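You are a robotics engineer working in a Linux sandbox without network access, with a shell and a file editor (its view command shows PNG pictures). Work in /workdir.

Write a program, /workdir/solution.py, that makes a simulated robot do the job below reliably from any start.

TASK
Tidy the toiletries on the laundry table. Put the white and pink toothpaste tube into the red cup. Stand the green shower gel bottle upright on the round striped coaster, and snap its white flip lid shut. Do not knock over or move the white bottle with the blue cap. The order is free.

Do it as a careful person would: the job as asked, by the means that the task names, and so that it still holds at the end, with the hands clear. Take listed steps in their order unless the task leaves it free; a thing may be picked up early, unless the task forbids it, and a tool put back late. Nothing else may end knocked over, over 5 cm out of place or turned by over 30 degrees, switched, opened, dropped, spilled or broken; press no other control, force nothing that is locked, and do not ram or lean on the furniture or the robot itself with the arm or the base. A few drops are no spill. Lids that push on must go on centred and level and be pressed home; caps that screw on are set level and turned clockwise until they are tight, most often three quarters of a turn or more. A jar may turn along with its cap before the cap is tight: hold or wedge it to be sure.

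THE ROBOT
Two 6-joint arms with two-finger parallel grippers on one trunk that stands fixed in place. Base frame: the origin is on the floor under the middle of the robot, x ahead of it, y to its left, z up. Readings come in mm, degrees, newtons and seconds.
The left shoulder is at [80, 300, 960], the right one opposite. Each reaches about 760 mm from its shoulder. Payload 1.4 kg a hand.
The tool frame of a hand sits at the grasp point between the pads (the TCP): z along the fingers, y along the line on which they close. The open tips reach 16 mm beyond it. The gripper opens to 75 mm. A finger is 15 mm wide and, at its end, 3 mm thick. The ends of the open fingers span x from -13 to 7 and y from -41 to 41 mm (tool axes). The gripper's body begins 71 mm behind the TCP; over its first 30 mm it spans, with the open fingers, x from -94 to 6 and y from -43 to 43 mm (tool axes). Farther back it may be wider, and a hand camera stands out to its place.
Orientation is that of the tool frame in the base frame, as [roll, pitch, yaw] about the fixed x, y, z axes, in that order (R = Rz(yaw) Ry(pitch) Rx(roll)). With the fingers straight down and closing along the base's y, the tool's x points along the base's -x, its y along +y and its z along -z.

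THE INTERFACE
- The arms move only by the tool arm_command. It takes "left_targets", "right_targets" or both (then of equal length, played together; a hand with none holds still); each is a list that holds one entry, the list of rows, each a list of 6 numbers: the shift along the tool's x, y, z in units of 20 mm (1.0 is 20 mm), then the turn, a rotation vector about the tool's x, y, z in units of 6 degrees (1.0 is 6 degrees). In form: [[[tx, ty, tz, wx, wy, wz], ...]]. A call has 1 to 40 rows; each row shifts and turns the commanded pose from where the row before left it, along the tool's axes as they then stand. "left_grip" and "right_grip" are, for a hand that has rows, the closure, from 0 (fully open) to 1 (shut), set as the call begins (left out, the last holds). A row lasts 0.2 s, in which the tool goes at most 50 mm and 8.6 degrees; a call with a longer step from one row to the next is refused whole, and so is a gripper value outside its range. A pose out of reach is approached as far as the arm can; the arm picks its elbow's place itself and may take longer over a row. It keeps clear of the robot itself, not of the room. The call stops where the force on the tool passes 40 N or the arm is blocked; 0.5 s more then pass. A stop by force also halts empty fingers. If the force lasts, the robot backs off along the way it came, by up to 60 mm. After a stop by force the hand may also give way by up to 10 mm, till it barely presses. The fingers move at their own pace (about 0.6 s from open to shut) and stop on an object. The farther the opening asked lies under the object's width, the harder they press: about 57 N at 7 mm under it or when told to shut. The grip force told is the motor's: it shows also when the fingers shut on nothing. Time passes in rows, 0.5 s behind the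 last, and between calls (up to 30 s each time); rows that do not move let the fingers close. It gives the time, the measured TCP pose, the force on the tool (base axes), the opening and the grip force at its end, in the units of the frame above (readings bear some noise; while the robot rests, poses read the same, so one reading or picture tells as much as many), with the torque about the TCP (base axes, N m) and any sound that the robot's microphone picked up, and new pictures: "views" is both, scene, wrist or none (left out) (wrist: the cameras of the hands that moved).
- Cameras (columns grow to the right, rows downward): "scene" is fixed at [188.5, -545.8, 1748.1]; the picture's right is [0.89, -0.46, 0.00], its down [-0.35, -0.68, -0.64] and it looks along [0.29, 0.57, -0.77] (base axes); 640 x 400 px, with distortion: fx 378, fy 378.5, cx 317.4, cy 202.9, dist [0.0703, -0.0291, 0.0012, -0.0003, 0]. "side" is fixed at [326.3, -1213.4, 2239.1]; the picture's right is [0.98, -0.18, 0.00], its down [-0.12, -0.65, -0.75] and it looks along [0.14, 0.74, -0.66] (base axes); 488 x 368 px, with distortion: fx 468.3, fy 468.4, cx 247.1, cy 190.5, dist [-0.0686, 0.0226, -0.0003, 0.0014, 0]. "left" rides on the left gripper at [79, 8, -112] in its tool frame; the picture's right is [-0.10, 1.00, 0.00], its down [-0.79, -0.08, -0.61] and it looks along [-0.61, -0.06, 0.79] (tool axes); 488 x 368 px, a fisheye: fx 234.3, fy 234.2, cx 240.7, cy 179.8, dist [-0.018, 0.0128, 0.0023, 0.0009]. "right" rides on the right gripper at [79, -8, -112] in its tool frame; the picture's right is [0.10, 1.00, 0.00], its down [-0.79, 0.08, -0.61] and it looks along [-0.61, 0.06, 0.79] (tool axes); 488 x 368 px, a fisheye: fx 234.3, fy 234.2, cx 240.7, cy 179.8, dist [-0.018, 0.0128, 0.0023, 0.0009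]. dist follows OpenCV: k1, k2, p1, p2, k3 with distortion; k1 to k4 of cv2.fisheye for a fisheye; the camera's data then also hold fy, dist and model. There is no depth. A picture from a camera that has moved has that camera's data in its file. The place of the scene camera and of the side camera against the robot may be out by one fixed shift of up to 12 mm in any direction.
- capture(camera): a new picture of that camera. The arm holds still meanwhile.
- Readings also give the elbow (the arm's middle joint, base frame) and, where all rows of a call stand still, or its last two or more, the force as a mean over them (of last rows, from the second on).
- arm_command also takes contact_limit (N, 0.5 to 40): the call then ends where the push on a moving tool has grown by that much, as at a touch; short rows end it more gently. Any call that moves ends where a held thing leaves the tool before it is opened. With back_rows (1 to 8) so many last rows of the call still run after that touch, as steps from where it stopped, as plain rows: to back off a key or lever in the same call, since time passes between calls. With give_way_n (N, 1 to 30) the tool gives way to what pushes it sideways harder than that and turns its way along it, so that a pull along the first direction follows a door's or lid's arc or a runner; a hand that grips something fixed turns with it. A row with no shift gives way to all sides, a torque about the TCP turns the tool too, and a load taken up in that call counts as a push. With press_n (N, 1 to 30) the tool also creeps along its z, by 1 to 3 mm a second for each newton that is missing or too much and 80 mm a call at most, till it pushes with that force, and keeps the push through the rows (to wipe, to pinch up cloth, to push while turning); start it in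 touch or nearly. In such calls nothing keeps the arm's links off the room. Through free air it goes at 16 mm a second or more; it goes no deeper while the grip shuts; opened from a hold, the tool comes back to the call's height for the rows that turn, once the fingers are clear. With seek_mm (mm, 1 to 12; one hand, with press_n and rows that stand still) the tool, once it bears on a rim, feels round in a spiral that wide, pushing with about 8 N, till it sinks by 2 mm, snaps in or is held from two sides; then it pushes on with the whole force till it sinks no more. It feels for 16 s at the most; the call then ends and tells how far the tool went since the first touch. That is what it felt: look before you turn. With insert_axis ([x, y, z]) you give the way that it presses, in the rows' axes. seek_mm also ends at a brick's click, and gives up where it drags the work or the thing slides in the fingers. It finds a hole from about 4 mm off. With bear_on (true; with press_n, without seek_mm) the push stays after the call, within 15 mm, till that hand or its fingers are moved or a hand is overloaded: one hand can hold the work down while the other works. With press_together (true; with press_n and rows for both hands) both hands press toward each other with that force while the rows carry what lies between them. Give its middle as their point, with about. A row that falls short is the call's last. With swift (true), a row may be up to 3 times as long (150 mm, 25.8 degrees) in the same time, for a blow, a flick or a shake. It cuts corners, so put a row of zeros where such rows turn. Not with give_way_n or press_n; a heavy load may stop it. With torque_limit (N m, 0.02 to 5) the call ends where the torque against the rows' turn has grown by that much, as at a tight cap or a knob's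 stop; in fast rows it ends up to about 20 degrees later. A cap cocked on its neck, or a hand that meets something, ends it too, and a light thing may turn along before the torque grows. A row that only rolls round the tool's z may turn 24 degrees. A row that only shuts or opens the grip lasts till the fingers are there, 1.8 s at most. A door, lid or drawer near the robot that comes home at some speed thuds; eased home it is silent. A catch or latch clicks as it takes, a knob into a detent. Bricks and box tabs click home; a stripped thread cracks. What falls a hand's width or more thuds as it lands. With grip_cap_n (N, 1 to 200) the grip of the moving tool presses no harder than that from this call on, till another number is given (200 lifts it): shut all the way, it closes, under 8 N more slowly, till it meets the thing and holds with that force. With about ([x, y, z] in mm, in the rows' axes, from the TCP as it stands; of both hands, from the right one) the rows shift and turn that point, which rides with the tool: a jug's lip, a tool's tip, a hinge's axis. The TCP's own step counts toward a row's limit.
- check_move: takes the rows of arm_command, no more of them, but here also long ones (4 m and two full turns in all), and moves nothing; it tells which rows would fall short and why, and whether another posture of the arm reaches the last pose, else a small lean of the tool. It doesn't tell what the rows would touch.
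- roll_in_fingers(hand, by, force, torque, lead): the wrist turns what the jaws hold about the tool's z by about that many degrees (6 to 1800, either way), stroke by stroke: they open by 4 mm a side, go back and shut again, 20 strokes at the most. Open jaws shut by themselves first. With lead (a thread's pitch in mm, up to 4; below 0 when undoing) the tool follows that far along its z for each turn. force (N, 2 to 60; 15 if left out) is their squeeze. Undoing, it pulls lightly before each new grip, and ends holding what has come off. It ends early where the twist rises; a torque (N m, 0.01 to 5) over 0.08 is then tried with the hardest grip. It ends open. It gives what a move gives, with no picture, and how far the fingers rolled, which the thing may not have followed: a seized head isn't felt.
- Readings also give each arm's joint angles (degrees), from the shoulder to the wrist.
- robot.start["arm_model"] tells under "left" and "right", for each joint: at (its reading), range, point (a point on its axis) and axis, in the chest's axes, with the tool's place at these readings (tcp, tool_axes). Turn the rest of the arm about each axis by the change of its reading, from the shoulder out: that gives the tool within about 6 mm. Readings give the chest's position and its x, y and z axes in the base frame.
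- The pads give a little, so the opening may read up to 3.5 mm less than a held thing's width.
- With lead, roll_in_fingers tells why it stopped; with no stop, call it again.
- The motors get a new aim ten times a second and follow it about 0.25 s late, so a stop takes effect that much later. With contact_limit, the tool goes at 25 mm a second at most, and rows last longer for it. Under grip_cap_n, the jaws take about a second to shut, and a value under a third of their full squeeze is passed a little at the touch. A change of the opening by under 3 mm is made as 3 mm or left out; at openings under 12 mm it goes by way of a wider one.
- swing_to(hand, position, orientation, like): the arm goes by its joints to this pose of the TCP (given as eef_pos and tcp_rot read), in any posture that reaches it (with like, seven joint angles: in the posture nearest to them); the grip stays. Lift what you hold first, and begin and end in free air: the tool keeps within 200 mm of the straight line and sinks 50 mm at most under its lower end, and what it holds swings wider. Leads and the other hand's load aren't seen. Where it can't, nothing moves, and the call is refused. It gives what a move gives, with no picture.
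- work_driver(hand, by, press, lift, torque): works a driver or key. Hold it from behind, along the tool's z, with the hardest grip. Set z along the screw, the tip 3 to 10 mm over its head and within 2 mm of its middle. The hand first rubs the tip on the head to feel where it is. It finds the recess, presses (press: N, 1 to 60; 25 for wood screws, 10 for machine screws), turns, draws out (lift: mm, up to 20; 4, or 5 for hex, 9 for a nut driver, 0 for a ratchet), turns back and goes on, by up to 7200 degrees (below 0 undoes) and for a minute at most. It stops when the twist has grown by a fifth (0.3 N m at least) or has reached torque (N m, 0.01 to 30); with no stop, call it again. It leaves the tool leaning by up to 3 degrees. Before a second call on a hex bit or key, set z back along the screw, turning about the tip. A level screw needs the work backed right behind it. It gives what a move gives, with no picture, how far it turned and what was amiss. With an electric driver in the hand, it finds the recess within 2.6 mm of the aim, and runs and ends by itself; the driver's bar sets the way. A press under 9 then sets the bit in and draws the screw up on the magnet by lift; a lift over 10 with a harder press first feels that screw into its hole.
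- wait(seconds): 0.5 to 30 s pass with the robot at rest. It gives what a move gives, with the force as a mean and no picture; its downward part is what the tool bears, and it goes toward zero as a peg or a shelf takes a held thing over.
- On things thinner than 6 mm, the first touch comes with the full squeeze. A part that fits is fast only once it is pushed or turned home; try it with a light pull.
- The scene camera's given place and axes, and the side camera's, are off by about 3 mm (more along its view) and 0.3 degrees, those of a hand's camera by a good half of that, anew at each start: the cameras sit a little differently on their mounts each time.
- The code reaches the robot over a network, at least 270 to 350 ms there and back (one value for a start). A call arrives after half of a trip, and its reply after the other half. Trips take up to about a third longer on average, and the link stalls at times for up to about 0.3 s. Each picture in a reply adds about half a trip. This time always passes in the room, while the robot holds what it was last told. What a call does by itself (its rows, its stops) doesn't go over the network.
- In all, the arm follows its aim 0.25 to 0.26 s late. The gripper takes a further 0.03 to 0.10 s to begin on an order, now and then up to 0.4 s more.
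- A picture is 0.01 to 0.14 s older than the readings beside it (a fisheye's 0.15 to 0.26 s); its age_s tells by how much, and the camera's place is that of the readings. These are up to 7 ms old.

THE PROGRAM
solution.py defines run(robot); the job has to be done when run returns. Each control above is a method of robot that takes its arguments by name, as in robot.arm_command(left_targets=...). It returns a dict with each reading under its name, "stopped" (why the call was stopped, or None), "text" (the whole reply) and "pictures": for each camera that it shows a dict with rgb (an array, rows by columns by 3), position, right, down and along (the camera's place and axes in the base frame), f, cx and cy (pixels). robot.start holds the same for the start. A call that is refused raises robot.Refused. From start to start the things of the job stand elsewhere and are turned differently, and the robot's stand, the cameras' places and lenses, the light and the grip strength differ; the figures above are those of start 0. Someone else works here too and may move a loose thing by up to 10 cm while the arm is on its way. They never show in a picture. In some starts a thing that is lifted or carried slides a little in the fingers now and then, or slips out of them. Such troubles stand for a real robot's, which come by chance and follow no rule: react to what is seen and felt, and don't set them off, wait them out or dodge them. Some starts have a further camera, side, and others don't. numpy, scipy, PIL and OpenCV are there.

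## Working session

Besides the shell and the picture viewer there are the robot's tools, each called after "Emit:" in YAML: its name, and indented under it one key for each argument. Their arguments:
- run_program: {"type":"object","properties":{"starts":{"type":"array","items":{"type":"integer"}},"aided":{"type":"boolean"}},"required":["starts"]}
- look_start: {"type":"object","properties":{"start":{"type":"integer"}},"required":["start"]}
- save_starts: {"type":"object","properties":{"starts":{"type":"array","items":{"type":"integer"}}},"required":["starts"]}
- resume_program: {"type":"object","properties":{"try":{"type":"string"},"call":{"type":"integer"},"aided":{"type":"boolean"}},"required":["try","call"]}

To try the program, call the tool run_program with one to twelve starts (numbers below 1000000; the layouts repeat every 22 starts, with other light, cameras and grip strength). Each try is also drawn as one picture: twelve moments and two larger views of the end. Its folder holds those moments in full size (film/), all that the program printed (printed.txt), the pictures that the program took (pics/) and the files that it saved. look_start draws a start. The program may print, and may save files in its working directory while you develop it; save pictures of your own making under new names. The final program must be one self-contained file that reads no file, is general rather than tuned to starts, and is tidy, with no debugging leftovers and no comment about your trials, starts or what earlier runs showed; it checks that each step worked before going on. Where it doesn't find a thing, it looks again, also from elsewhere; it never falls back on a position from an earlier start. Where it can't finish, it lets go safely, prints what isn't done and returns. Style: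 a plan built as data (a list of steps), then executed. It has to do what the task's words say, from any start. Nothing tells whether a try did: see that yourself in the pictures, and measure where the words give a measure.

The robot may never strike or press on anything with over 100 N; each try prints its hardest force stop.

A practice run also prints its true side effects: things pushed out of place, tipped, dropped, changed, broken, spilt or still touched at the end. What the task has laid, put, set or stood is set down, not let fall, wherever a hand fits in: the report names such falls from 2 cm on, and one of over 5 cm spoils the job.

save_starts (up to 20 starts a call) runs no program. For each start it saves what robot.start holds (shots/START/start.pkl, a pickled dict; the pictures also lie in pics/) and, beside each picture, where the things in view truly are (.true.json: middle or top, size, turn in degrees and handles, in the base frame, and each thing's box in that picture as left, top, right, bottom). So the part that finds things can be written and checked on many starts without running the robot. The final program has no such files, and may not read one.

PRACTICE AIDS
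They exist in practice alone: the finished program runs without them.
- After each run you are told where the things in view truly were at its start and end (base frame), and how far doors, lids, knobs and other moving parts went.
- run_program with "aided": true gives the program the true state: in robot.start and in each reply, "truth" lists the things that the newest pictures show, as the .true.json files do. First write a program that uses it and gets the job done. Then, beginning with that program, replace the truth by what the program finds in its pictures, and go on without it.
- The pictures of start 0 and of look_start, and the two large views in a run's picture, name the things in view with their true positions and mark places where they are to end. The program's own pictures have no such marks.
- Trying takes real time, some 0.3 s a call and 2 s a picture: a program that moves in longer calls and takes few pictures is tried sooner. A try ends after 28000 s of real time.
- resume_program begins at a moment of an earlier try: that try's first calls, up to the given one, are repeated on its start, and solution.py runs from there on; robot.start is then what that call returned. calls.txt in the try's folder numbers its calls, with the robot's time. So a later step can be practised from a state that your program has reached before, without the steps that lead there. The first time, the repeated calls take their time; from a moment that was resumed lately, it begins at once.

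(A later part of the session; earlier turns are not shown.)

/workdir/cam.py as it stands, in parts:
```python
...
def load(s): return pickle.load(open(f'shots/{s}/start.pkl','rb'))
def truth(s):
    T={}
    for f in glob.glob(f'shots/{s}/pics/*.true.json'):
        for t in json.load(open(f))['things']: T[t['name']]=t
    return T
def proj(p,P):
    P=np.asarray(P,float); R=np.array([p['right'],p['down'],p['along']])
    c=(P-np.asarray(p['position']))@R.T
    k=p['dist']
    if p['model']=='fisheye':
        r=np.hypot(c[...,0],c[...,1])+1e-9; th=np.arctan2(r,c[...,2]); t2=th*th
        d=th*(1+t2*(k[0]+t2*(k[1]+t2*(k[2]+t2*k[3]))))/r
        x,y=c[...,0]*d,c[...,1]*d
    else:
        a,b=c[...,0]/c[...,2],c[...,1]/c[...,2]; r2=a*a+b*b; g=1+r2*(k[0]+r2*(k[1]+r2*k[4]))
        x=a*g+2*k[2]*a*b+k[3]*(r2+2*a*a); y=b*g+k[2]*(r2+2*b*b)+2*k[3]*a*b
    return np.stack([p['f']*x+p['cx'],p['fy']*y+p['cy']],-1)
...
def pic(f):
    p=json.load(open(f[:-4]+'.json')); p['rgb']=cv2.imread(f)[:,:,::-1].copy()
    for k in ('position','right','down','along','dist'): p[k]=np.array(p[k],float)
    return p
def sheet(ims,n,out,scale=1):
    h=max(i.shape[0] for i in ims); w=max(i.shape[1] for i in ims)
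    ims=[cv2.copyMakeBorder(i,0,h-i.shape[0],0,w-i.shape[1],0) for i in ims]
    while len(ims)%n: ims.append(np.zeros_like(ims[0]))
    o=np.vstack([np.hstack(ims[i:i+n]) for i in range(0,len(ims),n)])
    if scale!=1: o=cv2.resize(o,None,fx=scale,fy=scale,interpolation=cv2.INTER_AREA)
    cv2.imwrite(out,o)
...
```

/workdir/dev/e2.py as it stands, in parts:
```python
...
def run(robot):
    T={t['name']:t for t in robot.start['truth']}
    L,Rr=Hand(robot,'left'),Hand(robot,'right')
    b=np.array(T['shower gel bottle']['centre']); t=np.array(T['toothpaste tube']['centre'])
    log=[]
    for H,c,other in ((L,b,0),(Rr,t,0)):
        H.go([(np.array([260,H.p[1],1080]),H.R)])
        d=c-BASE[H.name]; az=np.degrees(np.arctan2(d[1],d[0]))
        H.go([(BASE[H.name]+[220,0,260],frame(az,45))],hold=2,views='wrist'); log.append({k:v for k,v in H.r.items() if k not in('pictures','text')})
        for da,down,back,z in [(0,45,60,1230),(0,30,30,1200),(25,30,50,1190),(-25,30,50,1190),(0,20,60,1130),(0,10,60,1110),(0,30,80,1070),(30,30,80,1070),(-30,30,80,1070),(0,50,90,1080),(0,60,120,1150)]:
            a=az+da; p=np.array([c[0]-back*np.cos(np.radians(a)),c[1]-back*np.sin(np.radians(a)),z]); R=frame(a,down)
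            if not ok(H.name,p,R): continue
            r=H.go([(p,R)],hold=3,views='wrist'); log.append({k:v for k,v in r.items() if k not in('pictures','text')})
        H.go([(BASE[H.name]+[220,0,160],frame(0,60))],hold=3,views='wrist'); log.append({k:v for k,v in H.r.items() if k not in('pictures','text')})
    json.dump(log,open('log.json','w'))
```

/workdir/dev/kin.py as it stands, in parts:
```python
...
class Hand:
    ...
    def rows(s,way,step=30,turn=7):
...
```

View /workdir/viz/a.png

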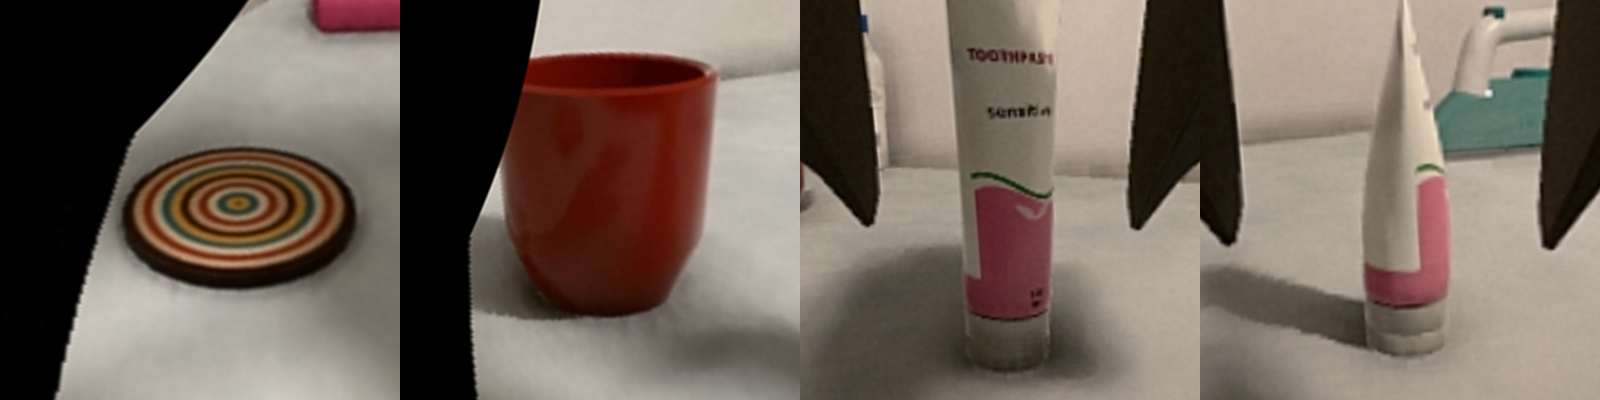

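```bash
cd /workdir; cat > dev/vis.py <<'E'
import numpy as np, cv2
from scipy.spatial.transform import Rotation as Rot
TABLE=900.
WHITE,GREEN,RED,PINK,BLUE,DARK,TEAL,PLAIN=range(8)
def unit(v): return v/(np.linalg.norm(v,axis=-1,keepdims=True)+1e-12)
def ramp(v,lo,hi): return np.clip((v-lo)/(hi-lo),0,1)
def pose(p=(0,0,0),R=None):
    T=np.eye(4); T[:3,3]=p
    if R is not None: T[:3,:3]=R
    return T
def turn(axis,deg): return Rot.from_euler(axis,deg,degrees=True).as_matrix()
def inv(T): return pose(-T[:3,:3].T@T[:3,3],T[:3,:3].T)
def apply(T,X): return X@T[:3,:3].T+T[:3,3]
def nudge(T,d): return pose(T[:3,3]+d[:3],Rot.from_rotvec(d[3:]).as_matrix()@T[:3,:3])
def offset(T,T0): return np.r_[T[:3,3]-T0[:3,3],Rot.from_matrix(T[:3,:3]@T0[:3,:3].T).as_rotvec()]

class Shape:
    def __init__(s,rings,colour,power=2.,patches=()):
        s.rings=np.array(rings,float); s.power=power; s.patches=patches; s.base=colour
        zs=np.unique(np.r_[s.rings[:,0],[z for p in patches for z in p[1:3]]])
        zs=np.r_[np.concatenate([np.linspace(a,b,int((b-a)/5)+1,endpoint=False) for a,b in zip(zs,zs[1:])]),zs[-1]]
        an=np.unique(np.r_[np.arange(0,360,7.5),[a%360 for p in patches for a in p[3:5]]])
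        zs=np.r_[zs[0],zs,zs[-1]]
        a,b=s.half(zs); a[[0,-1]]=b[[0,-1]]=0
        c,n=np.cos(np.radians(an)),np.sin(np.radians(an)); r=(abs(c)**power+abs(n)**power)**(-1/power)
        V=np.stack([np.outer(a,r*c),np.outer(b,r*n),np.outer(zs,np.ones_like(c))],-1); W=np.roll(V,-1,1)
        area=np.cross(W[1:]-V[:-1],V[1:]-W[:-1]).reshape(-1,3)/2
        s.area=np.linalg.norm(area,axis=1); s.normal=unit(area); s.centre=((V[1:]+V[:-1]+W[1:]+W[:-1])/4).reshape(-1,3)
        s.colour=np.full(len(area),colour); mid=np.tile(an+np.diff(np.r_[an,360])/2,len(zs)-1)
        for col,z0,z1,a0,a1 in patches:
            s.colour[(s.centre[:,2]>=z0)&(s.centre[:,2]<=z1)&((mid-a0)%360<a1-a0)]=col
        ids=np.arange(len(area)).reshape(len(zs)-1,-1)
        s.f1=np.r_[ids[1:-1].ravel(),ids[:-1].ravel()]; s.f2=np.r_[np.roll(ids,1,1)[1:-1].ravel(),ids[1:].ravel()]
        e0=np.r_[V[1:-2].reshape(-1,3),V[1:-1].reshape(-1,3)]; e1=np.r_[V[2:-1].reshape(-1,3),W[1:-1].reshape(-1,3)]
        s.mid,s.edge=(e0+e1)/2,e1-e0
        s.radius=s.rings[:,1:].max()
    def half(s,z): return np.interp(z,s.rings[:,0],s.rings[:,1]),np.interp(z,s.rings[:,0],s.rings[:,2])
    def outline(s,eye):
        ray=unit(eye-s.mid); n1,n2=s.normal[s.f1],s.normal[s.f2]; d1,d2=(n1*ray).sum(1),(n2*ray).sum(1)
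        c1,c2=s.colour[s.f1],s.colour[s.f2]
        rim=(d1>0)!=(d2>0); paint=(np.minimum(d1,d2)>0.3)&(c1!=c2)
        first=np.where(rim,d1>0,c1!=WHITE)
        across=np.cross(s.edge,ray)
        away=np.where(first[:,None],1,-1)*(s.centre[s.f2]-s.centre[s.f1])
        out=np.where(rim[:,None],abs(d2)[:,None]*n1+abs(d1)[:,None]*n2,across*np.sign((across*away).sum(1))[:,None])
        col=np.where(first,c1,c2)
        k=(rim|paint)&(col!=PLAIN)&~(paint&((c1==PLAIN)|(c2==PLAIN)))
        return s.mid[k],unit(out[k]),col[k],np.linalg.norm(across[k],axis=1),paint[k]
    def hides(s,eye,X):
        d=eye-X; flat=(d[:,:2]**2).sum(1)+1e-9
        t0=-(X[:,:2]*d[:,:2]).sum(1)/flat; h=s.radius/np.sqrt(flat)
        dz=np.where(abs(d[:,2])<1e-6,1e-6,d[:,2]); ta,tb=(s.rings[0,0]-X[:,2])/dz,(s.rings[-1,0]-X[:,2])/dz
        lo=np.maximum(np.maximum(t0-h,np.minimum(ta,tb)),0); hi=np.minimum(np.minimum(t0+h,np.maximum(ta,tb)),1)
        P=X[:,None]+(lo[:,None]+(hi-lo)[:,None]*np.linspace(0,1,15))[...,None]*d[:,None]
        a,b=s.half(P[...,2])
        return (hi>lo)&((abs(P[...,0])/(a+.5))**s.power+(abs(P[...,1])/np.maximum(b+.5,3))**s.power<1).any(1)

class View:
    def __init__(s,pic):
        s.pic=pic; s.f=pic['f']
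        s.pose=pose(pic['position'],Rot.from_matrix(np.column_stack([pic['right'],pic['down'],pic['along']])).as_matrix()); s.told=s.pose.copy()
        rgb=np.asarray(pic['rgb'],np.float32); px=rgb[::3,::3].reshape(-1,3); light=px.mean(1)
        grey=np.ptp(px,axis=1)<0.35*px.max(1); bright=grey&(light>=np.percentile(light,55))
        s.rgb=cv2.GaussianBlur(rgb/(np.median(px[bright],0) if bright.any() else np.float32(180)),(0,0),0.6)
        r,g,b=np.moveaxis(s.rgb,-1,0); top=s.rgb.max(-1); k=top+0.06
        c=np.zeros(top.shape+(8,),np.float32)
        c[...,GREEN]=ramp((g-np.maximum(r,b))/k,.15,.35)
        c[...,RED]=ramp((r-g)/k,.35,.5)*ramp((b-g)/k,.08,.02)
        c[...,PINK]=ramp((r-g)/k,.08,.2)*ramp((r-g)/k,.62,.52)*ramp((b-g+.02)/(r-g+.05),-.1,.2)
        c[...,BLUE]=ramp((b-np.maximum(r,g))/k,.15,.35)
        c[...,TEAL]=ramp((np.minimum(g,b)-r)/k,.15,.3)*ramp(abs(g-b)/k,.3,.15)
        c[...,DARK]=ramp(top,.5,.35)*(1-c[...,[GREEN,BLUE]].max(-1))
        c[...,WHITE]=ramp(top,.3,.42)*ramp(np.ptp(s.rgb,axis=-1)/k,.25,.12)
        s.colours=c
        s.blind=ramp(top,.4,.3)*ramp(np.ptp(s.rgb,axis=-1)/k,.45,.3)
    def project(s,X):
        c=(X-s.pose[:3,3])@s.pose[:3,:3]; k=s.pic['dist']
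        if s.pic['model']=='fisheye':
            r=np.hypot(c[...,0],c[...,1])+1e-9; th=np.arctan2(r,c[...,2]); t2=th*th
            g=th*(1+t2*(k[0]+t2*(k[1]+t2*(k[2]+t2*k[3]))))/r; x,y=c[...,0]*g,c[...,1]*g; bad=th>1.1
        else:
            z=np.maximum(c[...,2],1); a,b=c[...,0]/z,c[...,1]/z; r2=a*a+b*b; g=1+r2*(k[0]+r2*(k[1]+r2*k[4]))
            x=a*g+2*k[2]*a*b+k[3]*(r2+2*a*a); y=b*g+k[2]*(r2+2*b*b)+2*k[3]*a*b; bad=r2>1.6
        return np.where(bad[...,None],-99,np.stack([s.f*x+s.pic['cx'],s.pic['fy']*y+s.pic['cy']],-1)).astype(np.float32)
    def read(s,img,uv,outside=0):
        return cv2.remap(img,uv[...,0],uv[...,1],cv2.INTER_LINEAR,borderValue=outside)
    def edges(s,X,out,col,reach):
        """Offsets in pixels, along out, of the picture's edges from the model's, and how sure they are."""
        size=np.linalg.norm(X-s.pose[:3,3],axis=1)/s.f
        t=np.arange(-reach-2,reach+2.1,.5)
        uv=s.project(X[:,None]+t[:,None]*(out*size[:,None])[:,None])
        rgb=s.read(s.rgb,uv); blind=s.read(s.blind,uv,1)
        own=np.zeros(uv.shape[:2],np.float32)
        for c in np.unique(col): own[col==c]=s.read(np.ascontiguousarray(s.colours[...,c]),uv[col==c])
        step=np.linalg.norm(rgb[:,5:-3]-rgb[:,3:-5],axis=-1)
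        inside=np.maximum(own[:,1:-7],own[:,2:-6]); beyond=np.minimum(own[:,8:],own[:,7:-1])
        white=(col==WHITE)[:,None]
        fits=inside*np.where(white,1,1-beyond)*(1-np.maximum(blind[:,8:],blind[:,7:-1]))
        sure=fits*ramp(step,np.where(white,.012,.03),np.where(white,.07,.12))
        peak=np.zeros_like(sure,bool); peak[:,1:-1]=(step[:,1:-1]>=step[:,:-2])&(step[:,1:-1]>step[:,2:])
        t=t[4:-4]; i=np.argmax(peak*sure*np.sqrt(step)/(1+(t/reach*1.5)**2),1).clip(1,len(t)-2); n=np.arange(len(i))
        a,b,c=step[n,i-1],step[n,i],step[n,i+1]
        seen=1-blind[:,len(t)//2+7]
        return t[i]+.25*np.clip((a-c)/(a-2*b+c-1e-9),-1,1),(peak*sure)[n,i],size,seen

HINGE=np.array([0,19.5,177.])
SHAPES=dict(
 gel=Shape([(0,28,16),(3,31.5,19),(10,33,20),(25,33,20),(50,30.5,19),(75,32,20),(105,34,21),(125,33,20),(140,27,18),(152,19,17),(163,17,17)],GREEN,2.5,[(WHITE,14,100,35,145),(WHITE,14,100,215,325)]),
 collar=Shape([(160,19.3,19.3),(174.5,19.3,19.3)],WHITE),
 lid=Shape([(176.5,19.3,19.3),(185.5,19.3,19.3)],WHITE),
 tube=Shape([(0,17,17),(19,18,18),(40,18.5,17.5),(60,20,15),(90,23,9),(120,25.5,4),(150,27.5,1.5),(165,28,1)],WHITE,2,[(PLAIN,33,70,0,360),(PINK,19,33,0,360),(PINK,160,165,0,360)]),
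 cup=Shape([(0,26,26),(25,38,38),(55,41,41),(89,42.5,42.5)],RED),
 coaster=Shape([(0,58,58),(8,58,58)],DARK),
 cleaner=Shape([(0,40,23),(150,40,23),(175,20,18),(186,17,17)],PLAIN,3),
 cap=Shape([(183,20,20),(205,20,20)],BLUE))
PARTS={'bottle':['gel','collar','lid'],'tube':['tube'],'cup':['cup'],'coaster':['coaster'],'cleaner':['cleaner','cap']}
class Thing:
    def __init__(s,name,T,lid=70): s.name,s.pose,s.lid=name,T,lid
    def parts(s):
        for n in PARTS[s.name]:
            yield n,SHAPES[n],(s.pose@pose(HINGE,turn('x',-s.lid))@pose(-HINGE) if n=='lid' else s.pose)
def contour(view,thing,things,white=True):
    eye=view.pose[:3,3]; rows=[]
    for n,sh,T in thing.parts():
        X,out,col,length,paint=sh.outline(apply(inv(T),eye)); X=apply(T,X)
        keep=(view.project(X)[:,0]>0)&(white|(col!=WHITE))
        for o in things:
            for n2,sh2,T2 in o.parts():
                if n2!=n and keep.any():
                    B=inv(T2); keep[keep]=~sh2.hides(apply(B,eye),apply(B,X[keep]))
        rows.append([X[keep],out[keep]@T[:3,:3].T,col[keep],length[keep],paint[keep],np.full(keep.sum(),n)])
    return [np.concatenate(a) for a in zip(*rows)]
def measure(view,thing,things,reach):
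    X,out,col,length,paint,part=contour(view,thing,things,reach<=4)
    if not len(X): return None
    off,sure,size,seen=view.edges(X,out,col,reach)
    w=sure*np.minimum(length/size,6)/12/(.5**2+(.5/size)**2)/(1+(off/(.3*reach))**2)*np.where(col==WHITE,.5,1)
    return dict(X=X,out=out,col=col,len=length/size,off=off,sure=sure,size=size,seen=seen,w=w,paint=paint,part=part)
def adjust(views,things,free,reaches):
    """free: {view or thing: (prior pose, six sigmas)}"""
    at={o:6*i for i,o in enumerate(free)}
    for reach in reaches:
        H=np.zeros((6*len(free),)*2); g=np.zeros(len(H))
        for o,(T0,sig) in free.items():
            k=slice(at[o],at[o]+6); w=1/(np.array(sig)*np.r_[1,1,1,[np.pi/180]*3])**2
            H[k,k]+=np.diag(w); g[k]-=w*offset(o.pose,T0)
        for v in views:
            for t in things:
                if v not in free and t not in free: continue
                m=measure(v,t,things,reach)
                if m is None: continue
                J=np.zeros((len(m['X']),len(H)))
                for o,sign in ((t,1),(v,-1)):
                    if o in free: J[:,at[o]:at[o]+6]=sign*np.c_[m['out'],np.cross(m['X']-o.pose[:3,3],m['out'])]/m['size'][:,None]
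                w=m['w']*min(1,(4/reach)**2)
                H+=J.T@(J*w[:,None]); g+=J.T@(w*m['off'])
        d=np.linalg.solve(H,g)
        for o in free: o.pose=nudge(o.pose,d[at[o]:at[o]+6])
    return H
E
cat > dev/dv.py <<'E'
import sys; sys.path[:0]=['/workdir','/workdir/dev']
from cam import load,truth,pic,sheet,rectify,glob,json,pickle
from vis import *
import vis
NAMES={'bottle':'shower gel bottle','tube':'toothpaste tube','cup':'glazed cup','coaster':'beaded coaster','cleaner':'cream cleaner'}
def true_things(T):
    return [Thing(n,pose(T[k]['centre'][:2]+[900],turn('z',T[k]['yaw']))) for n,k in NAMES.items() if k in T]
def draw(v,things,k=3,reach=3,flip=None,box=None):
    im=cv2.resize(np.ascontiguousarray(v.pic['rgb'][:,:,::-1]),None,fx=k,fy=k,interpolation=cv2.INTER_CUBIC); U=[]
    for t in things:
        m=measure(v,t,things,reach)
        if m is None: continue
        u=v.project(m['X']); U.append(u)
        for a,s,o in zip((u+.5)*k-.5,m['sure'],m['off']):
            cv2.circle(im,(int(round(a[0])),int(round(a[1]))),1,(0,255,255) if s>.4 and abs(o)<1 else (255,0,255) if s>.4 else (255,128,0),-1)
    if box and U:
        U=np.concatenate(U); lo=np.maximum((U.min(0)-8)*k,0).astype(int); hi=((U.max(0)+8)*k).astype(int); im=im[lo[1]:hi[1],lo[0]:hi[0]]
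    return im[::-1,::-1].copy() if v.pic['model']=='fisheye' else im
E
cat > dev/c1.py <<'E'
from dv import *
import time
data=[];ims=[]
np.set_printoptions(precision=1,suppress=True,linewidth=150)
for run,s in [('003_start0',0),('004_start1',1),('004_start7',7),('004_start17',17)]:
    th=true_things(truth(s))
    for f in sorted(glob.glob(f'runs/{run}/pics/*.png')):
        if f[-14:].find('000_')>=0 or not ('left' in f or 'right' in f): continue
        v=View(pic(f)); t0=time.time()
        adjust([v],th,{v:(v.told,[8]*3+[4]*3)},[28,28,20,20,12,12,8,6,4,3,3])
        ms=[m for m in (measure(v,t,th,3) for t in th) if m]
        sup=sum((m['len']*m['sure']*(abs(m['off'])<1.5)).sum() for m in ms)/max(1,sum((m['len']*m['seen']).sum() for m in ms))
        d=offset(v.pose,v.told); print(f[5:],d[:3],np.degrees(d[3:]),'%.2f'%sup,'%.1fs'%(time.time()-t0))
        data.append((f,s,v.pose,sup))
        if s==0: ims.append(draw(v,th,2))
pickle.dump(data,open('dev/c1.pkl','wb'))
sheet([ims[i] for i in (0,3,7,9,11,16)],3,'viz/a.png',.67)
E
python3 dev/c1.py | awk 'NR<=18 || NR%3==0'
```

```text
003_start0/pics/002_left.png [ 7.  -0.4  9. ] [2.8 2.7 1.6] 0.42 0.1s
003_start0/pics/003_left.png [3.4 2.5 7.7] [2.8 3.3 1.6] 0.44 0.1s
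003_start0/pics/005_left.png [ 2.6 -1.1 10.7] [3.5 3.7 2.3] 0.37 0.1s
003_start0/pics/006_left.png [ 1.8 -1.1  9.7] [2.6 4.6 2. ] 0.54 0.1s
003_start0/pics/007_left.png [ 2.  -1.   3.2] [1.3 4.7 1.4] 0.48 0.1s
003_start0/pics/009_left.png [ 4.9  3.5 -2.3] [2.1 0.5 1.6] 0.39 0.1s
003_start0/pics/010_left.png [ 1.8 -0.9 10.4] [3.2 4.3 1.2] 0.57 0.1s
003_start0/pics/012_left.png [ 6.1  0.5 -0. ] [ 1.6  3.9 -0.7] 0.42 0.1s
003_start0/pics/013_left.png [ 6.6 -1.9  6.4] [2.7 2.7 1.9] 0.52 0.1s
003_start0/pics/017_right.png [-2.1  0.5 -0.4] [ 0.8 -1.2  0.4] 0.57 0.1s
003_start0/pics/018_right.png [-0.5  0.4  2.1] [ 0.4 -1.1  0.9] 0.65 0.1s
003_start0/pics/020_right.png [-1.  -0.6  0.9] [ 0.5 -1.2  0.8] 0.66 0.1s
003_start0/pics/021_right.png [-2.2 -0.4  4.7] [-0.1 -1.1  0.9] 0.75 0.1s
003_start0/pics/022_right.png [-3.3 -0.9  5.9] [-0.4 -1.2  0.8] 0.73 0.1s
003_start0/pics/024_right.png [0.1 1.9 2.4] [ 0.3 -1.3  0.9] 0.62 0.1s
003_start0/pics/025_right.png [-1.4 -1.5  0. ] [ 0.5 -1.2  1.1] 0.62 0.1s
003_start0/pics/027_right.png [ -2.7 -12.8  16.5] [2.5 3.5 3.5] 0.45 0.1s
003_start0/pics/028_right.png [-1.9  1.9  1.1] [ 0.6 -1.   0.8] 0.70 0.1s
004_start1/pics/005_left.png [10.3 14.5  8.1] [ 5.3  4.5 -1.4] 0.52 0.1s
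004_start1/pics/009_left.png [9.3 9.3 1.3] [ 4.8  3.5 -0.3] 0.52 0.1s
004_start1/pics/013_left.png [10.7  5.7  3.4] [ 2.1  2.9 -1.8] 0.42 0.1s
004_start1/pics/019_right.png [ 0.5 -1.   1.8] [ 3.1  0.1 -2. ] 0.70 0.1s
004_start1/pics/023_right.png [-7.   5.5  6.9] [ 2.9  2.1 -2.3] 0.65 0.1s
004_start1/pics/027_right.png [3.3 4.6 5.8] [ 2.1 -0.7 -3. ] 0.58 0.1s
004_start7/pics/005_left.png [ 7.4 13.8 -7.3] [1.3 3.8 1.5] 0.37 0.1s
004_start7/pics/009_left.png [ 9.7 10.6 -6.2] [4.1 7.1 0.2] 0.51 0.1s
004_start7/pics/013_left.png [ 0.4 14.2  1.9] [3.7 7.4 0.2] 0.40 0.1s
004_start7/pics/019_right.png [-15.7   6.8   3.5] [-1.  -3.6 -1.1] 0.59 0.1s
004_start7/pics/023_right.png [-14.4   8.8   9.7] [-0.7 -3.1 -0.3] 0.61 0.1s
004_start7/pics/027_right.png [-13.2   0.4   7.6] [ 0.3 -3.4  0. ] 0.50 0.1s
004_start7/pics/032_right.png [-12.2   5.3   8.3] [-0.1 -3.1 -0.5] 0.39 0.1s
004_start17/pics/002_left.png [-4.1  3.7 -1.4] [-0.3 -3.3 -0.6] 0.56 0.1s
004_start17/pics/006_left.png [-3.9  6.   4.1] [-0.9 -3.  -1.5] 0.48 0.1s
004_start17/pics/010_left.png [-0.8  1.2  7.2] [-0.9 -1.  -1.2] 0.56 0.1s
004_start17/pics/015_left.png [-0.6  0.3 -0.2] [-1.5 -1.7 -1.1] 0.54 0.1s
004_start17/pics/021_right.png [ 2.   3.9 -1.9] [-4.7  3.9  1. ] 0.70 0.1s
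004_start17/pics/025_right.png [ 6.8 -0.7 -3.8] [-4.4  4.2  1.3] 0.65 0.1s
004_start17/pics/029_right.png [ 6.5  5.3 -4.5] [-3.2  2.   1.3] 0.59 0.1s
004_start17/pics/034_right.png [4.4 1.2 6.1] [-4.1  3.8  3.2] 0.36 0.1s
```

View /workdir/viz/a.png

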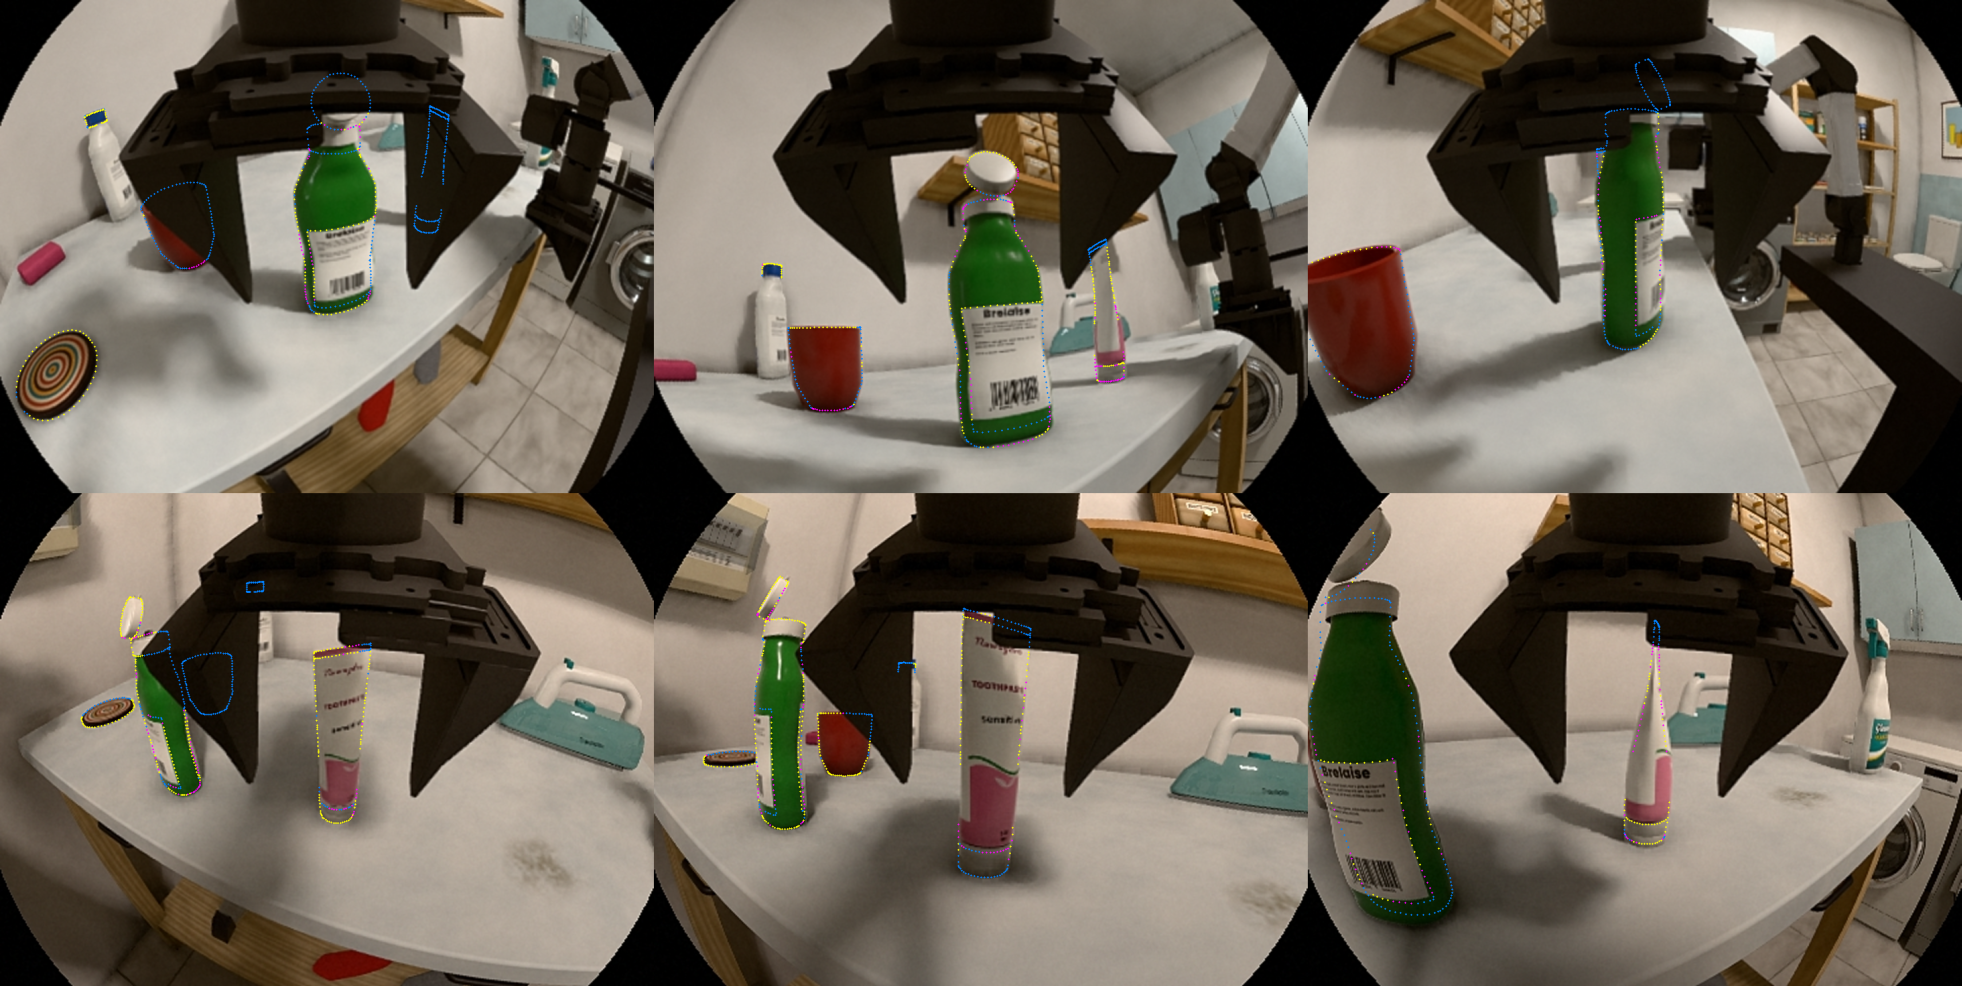

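```bash
cd /workdir; cat > dev/c2.py <<'E'
from dv import *
from scipy.spatial import cKDTree
import copy,os
np.set_printoptions(precision=1,suppress=True,linewidth=150)
gz=[0,4,12,22,35,50,65,80,95,110,122,131,140,148,155,163]
g=SHAPES['gel']; tz=[0,17,22,40,55,70,85,100,120,140,165]; cz=[0,12,25,40,60,89]
def rings(sh,zs): return [[z,*sh.half(z)] for z in zs]
spec=dict(gel=dict(r=rings(g,gz),c=GREEN,n=2.5,p=[[WHITE,20.3,100.3,28,152],[WHITE,20.3,100.3,208,332]]),
 collar=dict(r=[[161,19.3,19.3],[175.3,19.3,19.3]],c=WHITE,n=2,p=[]),lid=dict(r=[[176.5,19.3,19.3],[185.3,19.3,19.3]],c=WHITE,n=2,p=[]),
 tube=dict(r=rings(SHAPES['tube'],tz),c=WHITE,n=2,p=[[PLAIN,33.3,73,0,360],[PINK,20.3,33.3,0,360],[PINK,160.3,170,0,360]]),
 cup=dict(r=rings(SHAPES['cup'],cz),c=RED,n=2,p=[]),coaster=dict(r=[[0,58,58],[8,58,58]],c=DARK,n=2,p=[]),cap=dict(r=[[184,20,20],[205.3,20,20]],c=BLUE,n=2,p=[]))
if os.path.exists('dev/spec.pkl'): spec=pickle.load(open('dev/spec.pkl','rb'))
exec(open('dev/c2x.py').read()) if os.path.exists('dev/c2x.py') else 0
def build(s):
    top=s['r'][-1][0]
    return Shape(s['r'],s['c'],s['n'],[(c,z0,min(z1,top),a0,a1) for c,z0,z1,a0,a1 in s['p']])
P=[]  # (shape, list of (key,i,j,sign), sigma)
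for n,s in spec.items():
    k=len(s['r'])
    if n in('gel','tube'):
        P+=[(n,[('r',i,j,1)],2) for i in range(k) for j in(1,2)]; P.append((n,[('n',0,0,1)],.2))
    elif n=='cup': P+=[(n,[('r',i,1,1),('r',i,2,1)],2) for i in range(k)]+[(n,[('r',i,1,1) for i in range(k)]+[('r',i,2,-1) for i in range(k)],1)]
    else: P.append((n,[('r',i,j,1) for i in range(k) for j in(1,2)],2))
    if n in('collar','lid','cap'): P.append((n,[('r',0,0,1)],2))
    if n in('collar','lid','cap','cup','tube','coaster'): P.append((n,[('r',k-1,0,1)],.5 if n in('cup','tube','coaster') else 2))
P+=[('gel',[('p',0,1,1),('p',1,1,1)],3),('gel',[('p',0,2,1),('p',1,2,1)],3),('gel',[('p',0,3,1),('p',0,4,-1),('p',1,3,1),('p',1,4,-1)],5)]
for i,p in enumerate(spec['tube']['p']):
    if p[0]==PINK:
        for j in (1,2,3,4):
            if p[j] in(0,360,170): continue
            same=[('p',a,b,1) for a,q in enumerate(spec['tube']['p']) for b in((1,2) if j<3 else (3,4)) if q[b]==p[j]]
            if not any(x[1]==same for x in P): P.append(('tube',same,3))
def change(s,items,d):
    for key,i,j,sg in items:
        if key=='n': s['n']+=d
        else: s[key][i][j]+=d*sg
views=[]
for f,s,T,sup in pickle.load(open('dev/c1.pkl','rb')):
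    v=View(pic(f)); v.pose=T; views.append((v,true_things(truth(s)),[8]*3+[4]*3,f,s))
for s in range(40):
    v=View(load(s)['pictures']['scene']); th=true_things(truth(s)); views.append((v,th,[8]*3+[.4]*3,'scene',s))
    adjust([v],th,{v:(v.told,[8]*3+[.4]*3)},[10,8,6,4,3])
for it in range(14):
    for n in spec: SHAPES[n]=build(spec[n])
    D=[]
    for n,items,sg in P:
        s=copy.deepcopy(spec[n]); change(s,items,1e-4); m=build(s).mid
        D.append((m-SHAPES[n].mid)/1e-4 if m.shape==SHAPES[n].mid.shape else 0*SHAPES[n].mid)
    trees={n:cKDTree(SHAPES[n].mid) for n in spec}
    HS=np.diag([1/p[2]**2 for p in P]); gS=np.zeros(len(P)); sups=[]; back=[]
    for v,th,sig,f,s in views:
        if it%3==0 and f!='scene':
            best=None; T0=v.pose
            for st in (T0,v.told):
                v.pose=st; adjust([v],th,{v:(v.told,sig)},[3] if st is T0 else [28,28,20,20,12,12,8,6,4,3,3])
                sc=sum((m['len']*m['sure']*(abs(m['off'])<1.5)).sum() for m in (measure(v,t,th,3) for t in th) if m)
                if best is None or sc>best[0]: best=(sc,v.pose)
            v.pose=best[1]
        Js=[];ws=[];rs=[];a=b=0
        for t in th:
            if s==7 and t.name=='bottle' and 'right' in f: continue
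            m=measure(v,t,th,4 if it<6 else 3)
            if m is None: continue
            a+=(m['len']*m['sure']*(abs(m['off'])<1.5)).sum(); b+=(m['len']*m['seen']).sum()
            J=np.zeros((len(m['X']),6+len(P))); J[:,:6]=-np.c_[m['out'],np.cross(m['X']-v.pose[:3,3],m['out'])]
            for n,sh,T in t.parts():
                k=m['part']==n
                if not k.any() or n not in spec: continue
                idx=trees[n].query(apply(inv(T),m['X'][k]))[1]; o=m['out'][k]@T[:3,:3]
                for j,p in enumerate(P):
                    if p[0]==n: J[k,6+j]=(D[j][idx]*o).sum(1)
            Js.append(J/m['size'][:,None]); ws.append(m['w']*((m['part']!='lid')|(s!=17))); rs.append(m['off'])
        sups.append(a/max(b,1))
        if not Js or (it>5 and a/b<.5): continue
        J,w,r=map(np.concatenate,(Js,ws,rs)); H=J.T@(J*w[:,None]); gg=J.T@(w*r)
        pw=1/(np.array(sig)*np.r_[1,1,1,[np.pi/180]*3])**2; H[:6,:6]+=np.diag(pw); gg[:6]-=pw*offset(v.pose,v.told)
        A=np.linalg.inv(H[:6,:6]); HS+=H[6:,6:]-H[6:,:6]@A@H[:6,6:]; gS+=gg[6:]-H[6:,:6]@A@gg[:6]; back.append((v,A,H[:6,6:],gg[:6]))
    d=np.linalg.solve(HS,gS)
    for (n,items,sg),x in zip(P,d): change(spec[n],items,x)
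    for r in spec['tube']['r']: r[2]=max(r[2],.8)
    for v,A,B,g0 in back: v.pose=nudge(v.pose,A@(g0-B@d))
    if it%4==1: print(it,np.median(sups[:-40]),np.median(sups[-40:]),abs(d).max())
for n,s in spec.items(): print(n,[tuple(round(float(x),1) for x in r) for r in s['r']],round(s['n'],2),[tuple(round(float(x),1) for x in r) for r in s['p']])
pickle.dump(spec,open('dev/spec.pkl','wb'))
pickle.dump([(f,s,v.pose,su) for (v,th,sig,f,s),su in zip(views,sups) if f!='scene'],open('dev/c1.pkl','wb'))
# unwrap the tube
sh=SHAPES['tube']; Z,A=np.meshgrid(np.arange(165,0,-.4),np.radians(np.arange(0,360,.8)),indexing='ij'); a,b=sh.half(Z)
X=np.stack([a*np.cos(A),b*np.sin(A),Z],-1); N=unit(np.stack([b*np.cos(A),a*np.sin(A),0*Z],-1)); acc=np.zeros(X.shape); wt=np.zeros(Z.shape)
for (v,th,sig,f,s),su in zip(views,sups):
    if su<.55: continue
    t=th[1]; e=apply(inv(t.pose),v.pose[:3,3]); d=np.linalg.norm(e-X,axis=-1); uv=v.project(apply(t.pose,X))
    w=np.clip((N*unit(e-X)).sum(-1)-.3,0,1)**2*(v.f/d)**3*(1-v.read(v.blind,uv,1)); acc+=v.read(v.rgb,uv)*w[...,None]; wt+=w
im=np.clip(acc/(wt[...,None]+1e-9)*230,0,255).astype(np.uint8)[:,:,::-1].copy()
for x in range(0,360,30): cv2.line(im,(int(x/.8),im.shape[0]-8),(int(x/.8),im.shape[0]),(0,0,255))
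for z in range(0,165,10): cv2.line(im,(0,int((165-z)/.4)),(8,int((165-z)/.4)),(0,0,255))
sheet([cv2.resize(im,None,fx=1.7,fy=1.7)]+[draw(*views[i][:2],2) for i in (16,)],2,'viz/a.png')
E
rm -f dev/spec.pkl; time python3 dev/c2.py
```

```text
1 0.6027790891643243 0.7165356840602579 2.0081230728724653
5 0.6589947658632415 0.7137351508217389 0.5727649492511161
9 0.6495456558389098 0.7198237758521313 0.5432370439601166
13 0.6539923903723895 0.7200702977896598 0.4270221288056821
gel [(0.0, 29.2, 17.2), (4.0, 33.2, 20.0), (12.0, 33.2, 18.1), (22.0, 33.1, 21.4), (35.0, 33.4, 21.3), (50.0, 32.2, 20.7), (65.0, 29.7, 19.2), (80.0, 31.1, 20.4), (95.0, 33.1, 20.5), (110.0, 33.5, 20.0), (122.0, 32.6, 19.8), (131.0, 28.4, 16.9), (140.0, 23.7, 16.1), (148.0, 19.2, 17.0), (155.0, 15.8, 15.6), (163.0, 14.3, 13.9)] 2.64 [(0.0, 21.1, 95.3, 34.8, 145.2), (0.0, 21.1, 95.3, 214.8, 325.2)]
collar [(160.9, 19.3, 19.3), (174.8, 19.3, 19.3)] 2 []
lid [(174.8, 19.0, 19.0), (184.4, 19.0, 19.0)] 2 []
tube [(0.0, 17.2, 16.9), (17.0, 17.4, 18.1), (22.0, 16.5, 16.7), (40.0, 18.4, 18.7), (55.0, 19.6, 15.6), (70.0, 19.6, 16.0), (85.0, 21.5, 13.5), (100.0, 23.3, 10.0), (120.0, 25.6, 4.7), (140.0, 27.4, 0.8), (165.0, 27.9, 0.9)] 2.05 [(7.0, 33.3, 73.0, 0.0, 360.0), (3.0, 22.2, 33.3, 0.0, 360.0), (3.0, 160.8, 170.0, 0.0, 360.0)]
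cup [(0.0, 29.0, 28.9), (12.0, 32.8, 32.7), (25.0, 38.3, 38.2), (40.0, 39.5, 39.4), (60.0, 39.6, 39.5), (89.6, 42.4, 42.3)] 2 []
coaster [(0.0, 57.2, 57.2), (8.1, 57.2, 57.2)] 2 []
cap [(191.7, 19.4, 19.4), (213.6, 19.4, 19.4)] 2 []
real	1m41.953s
user	2m37.745s
sys	0m1.262s
```

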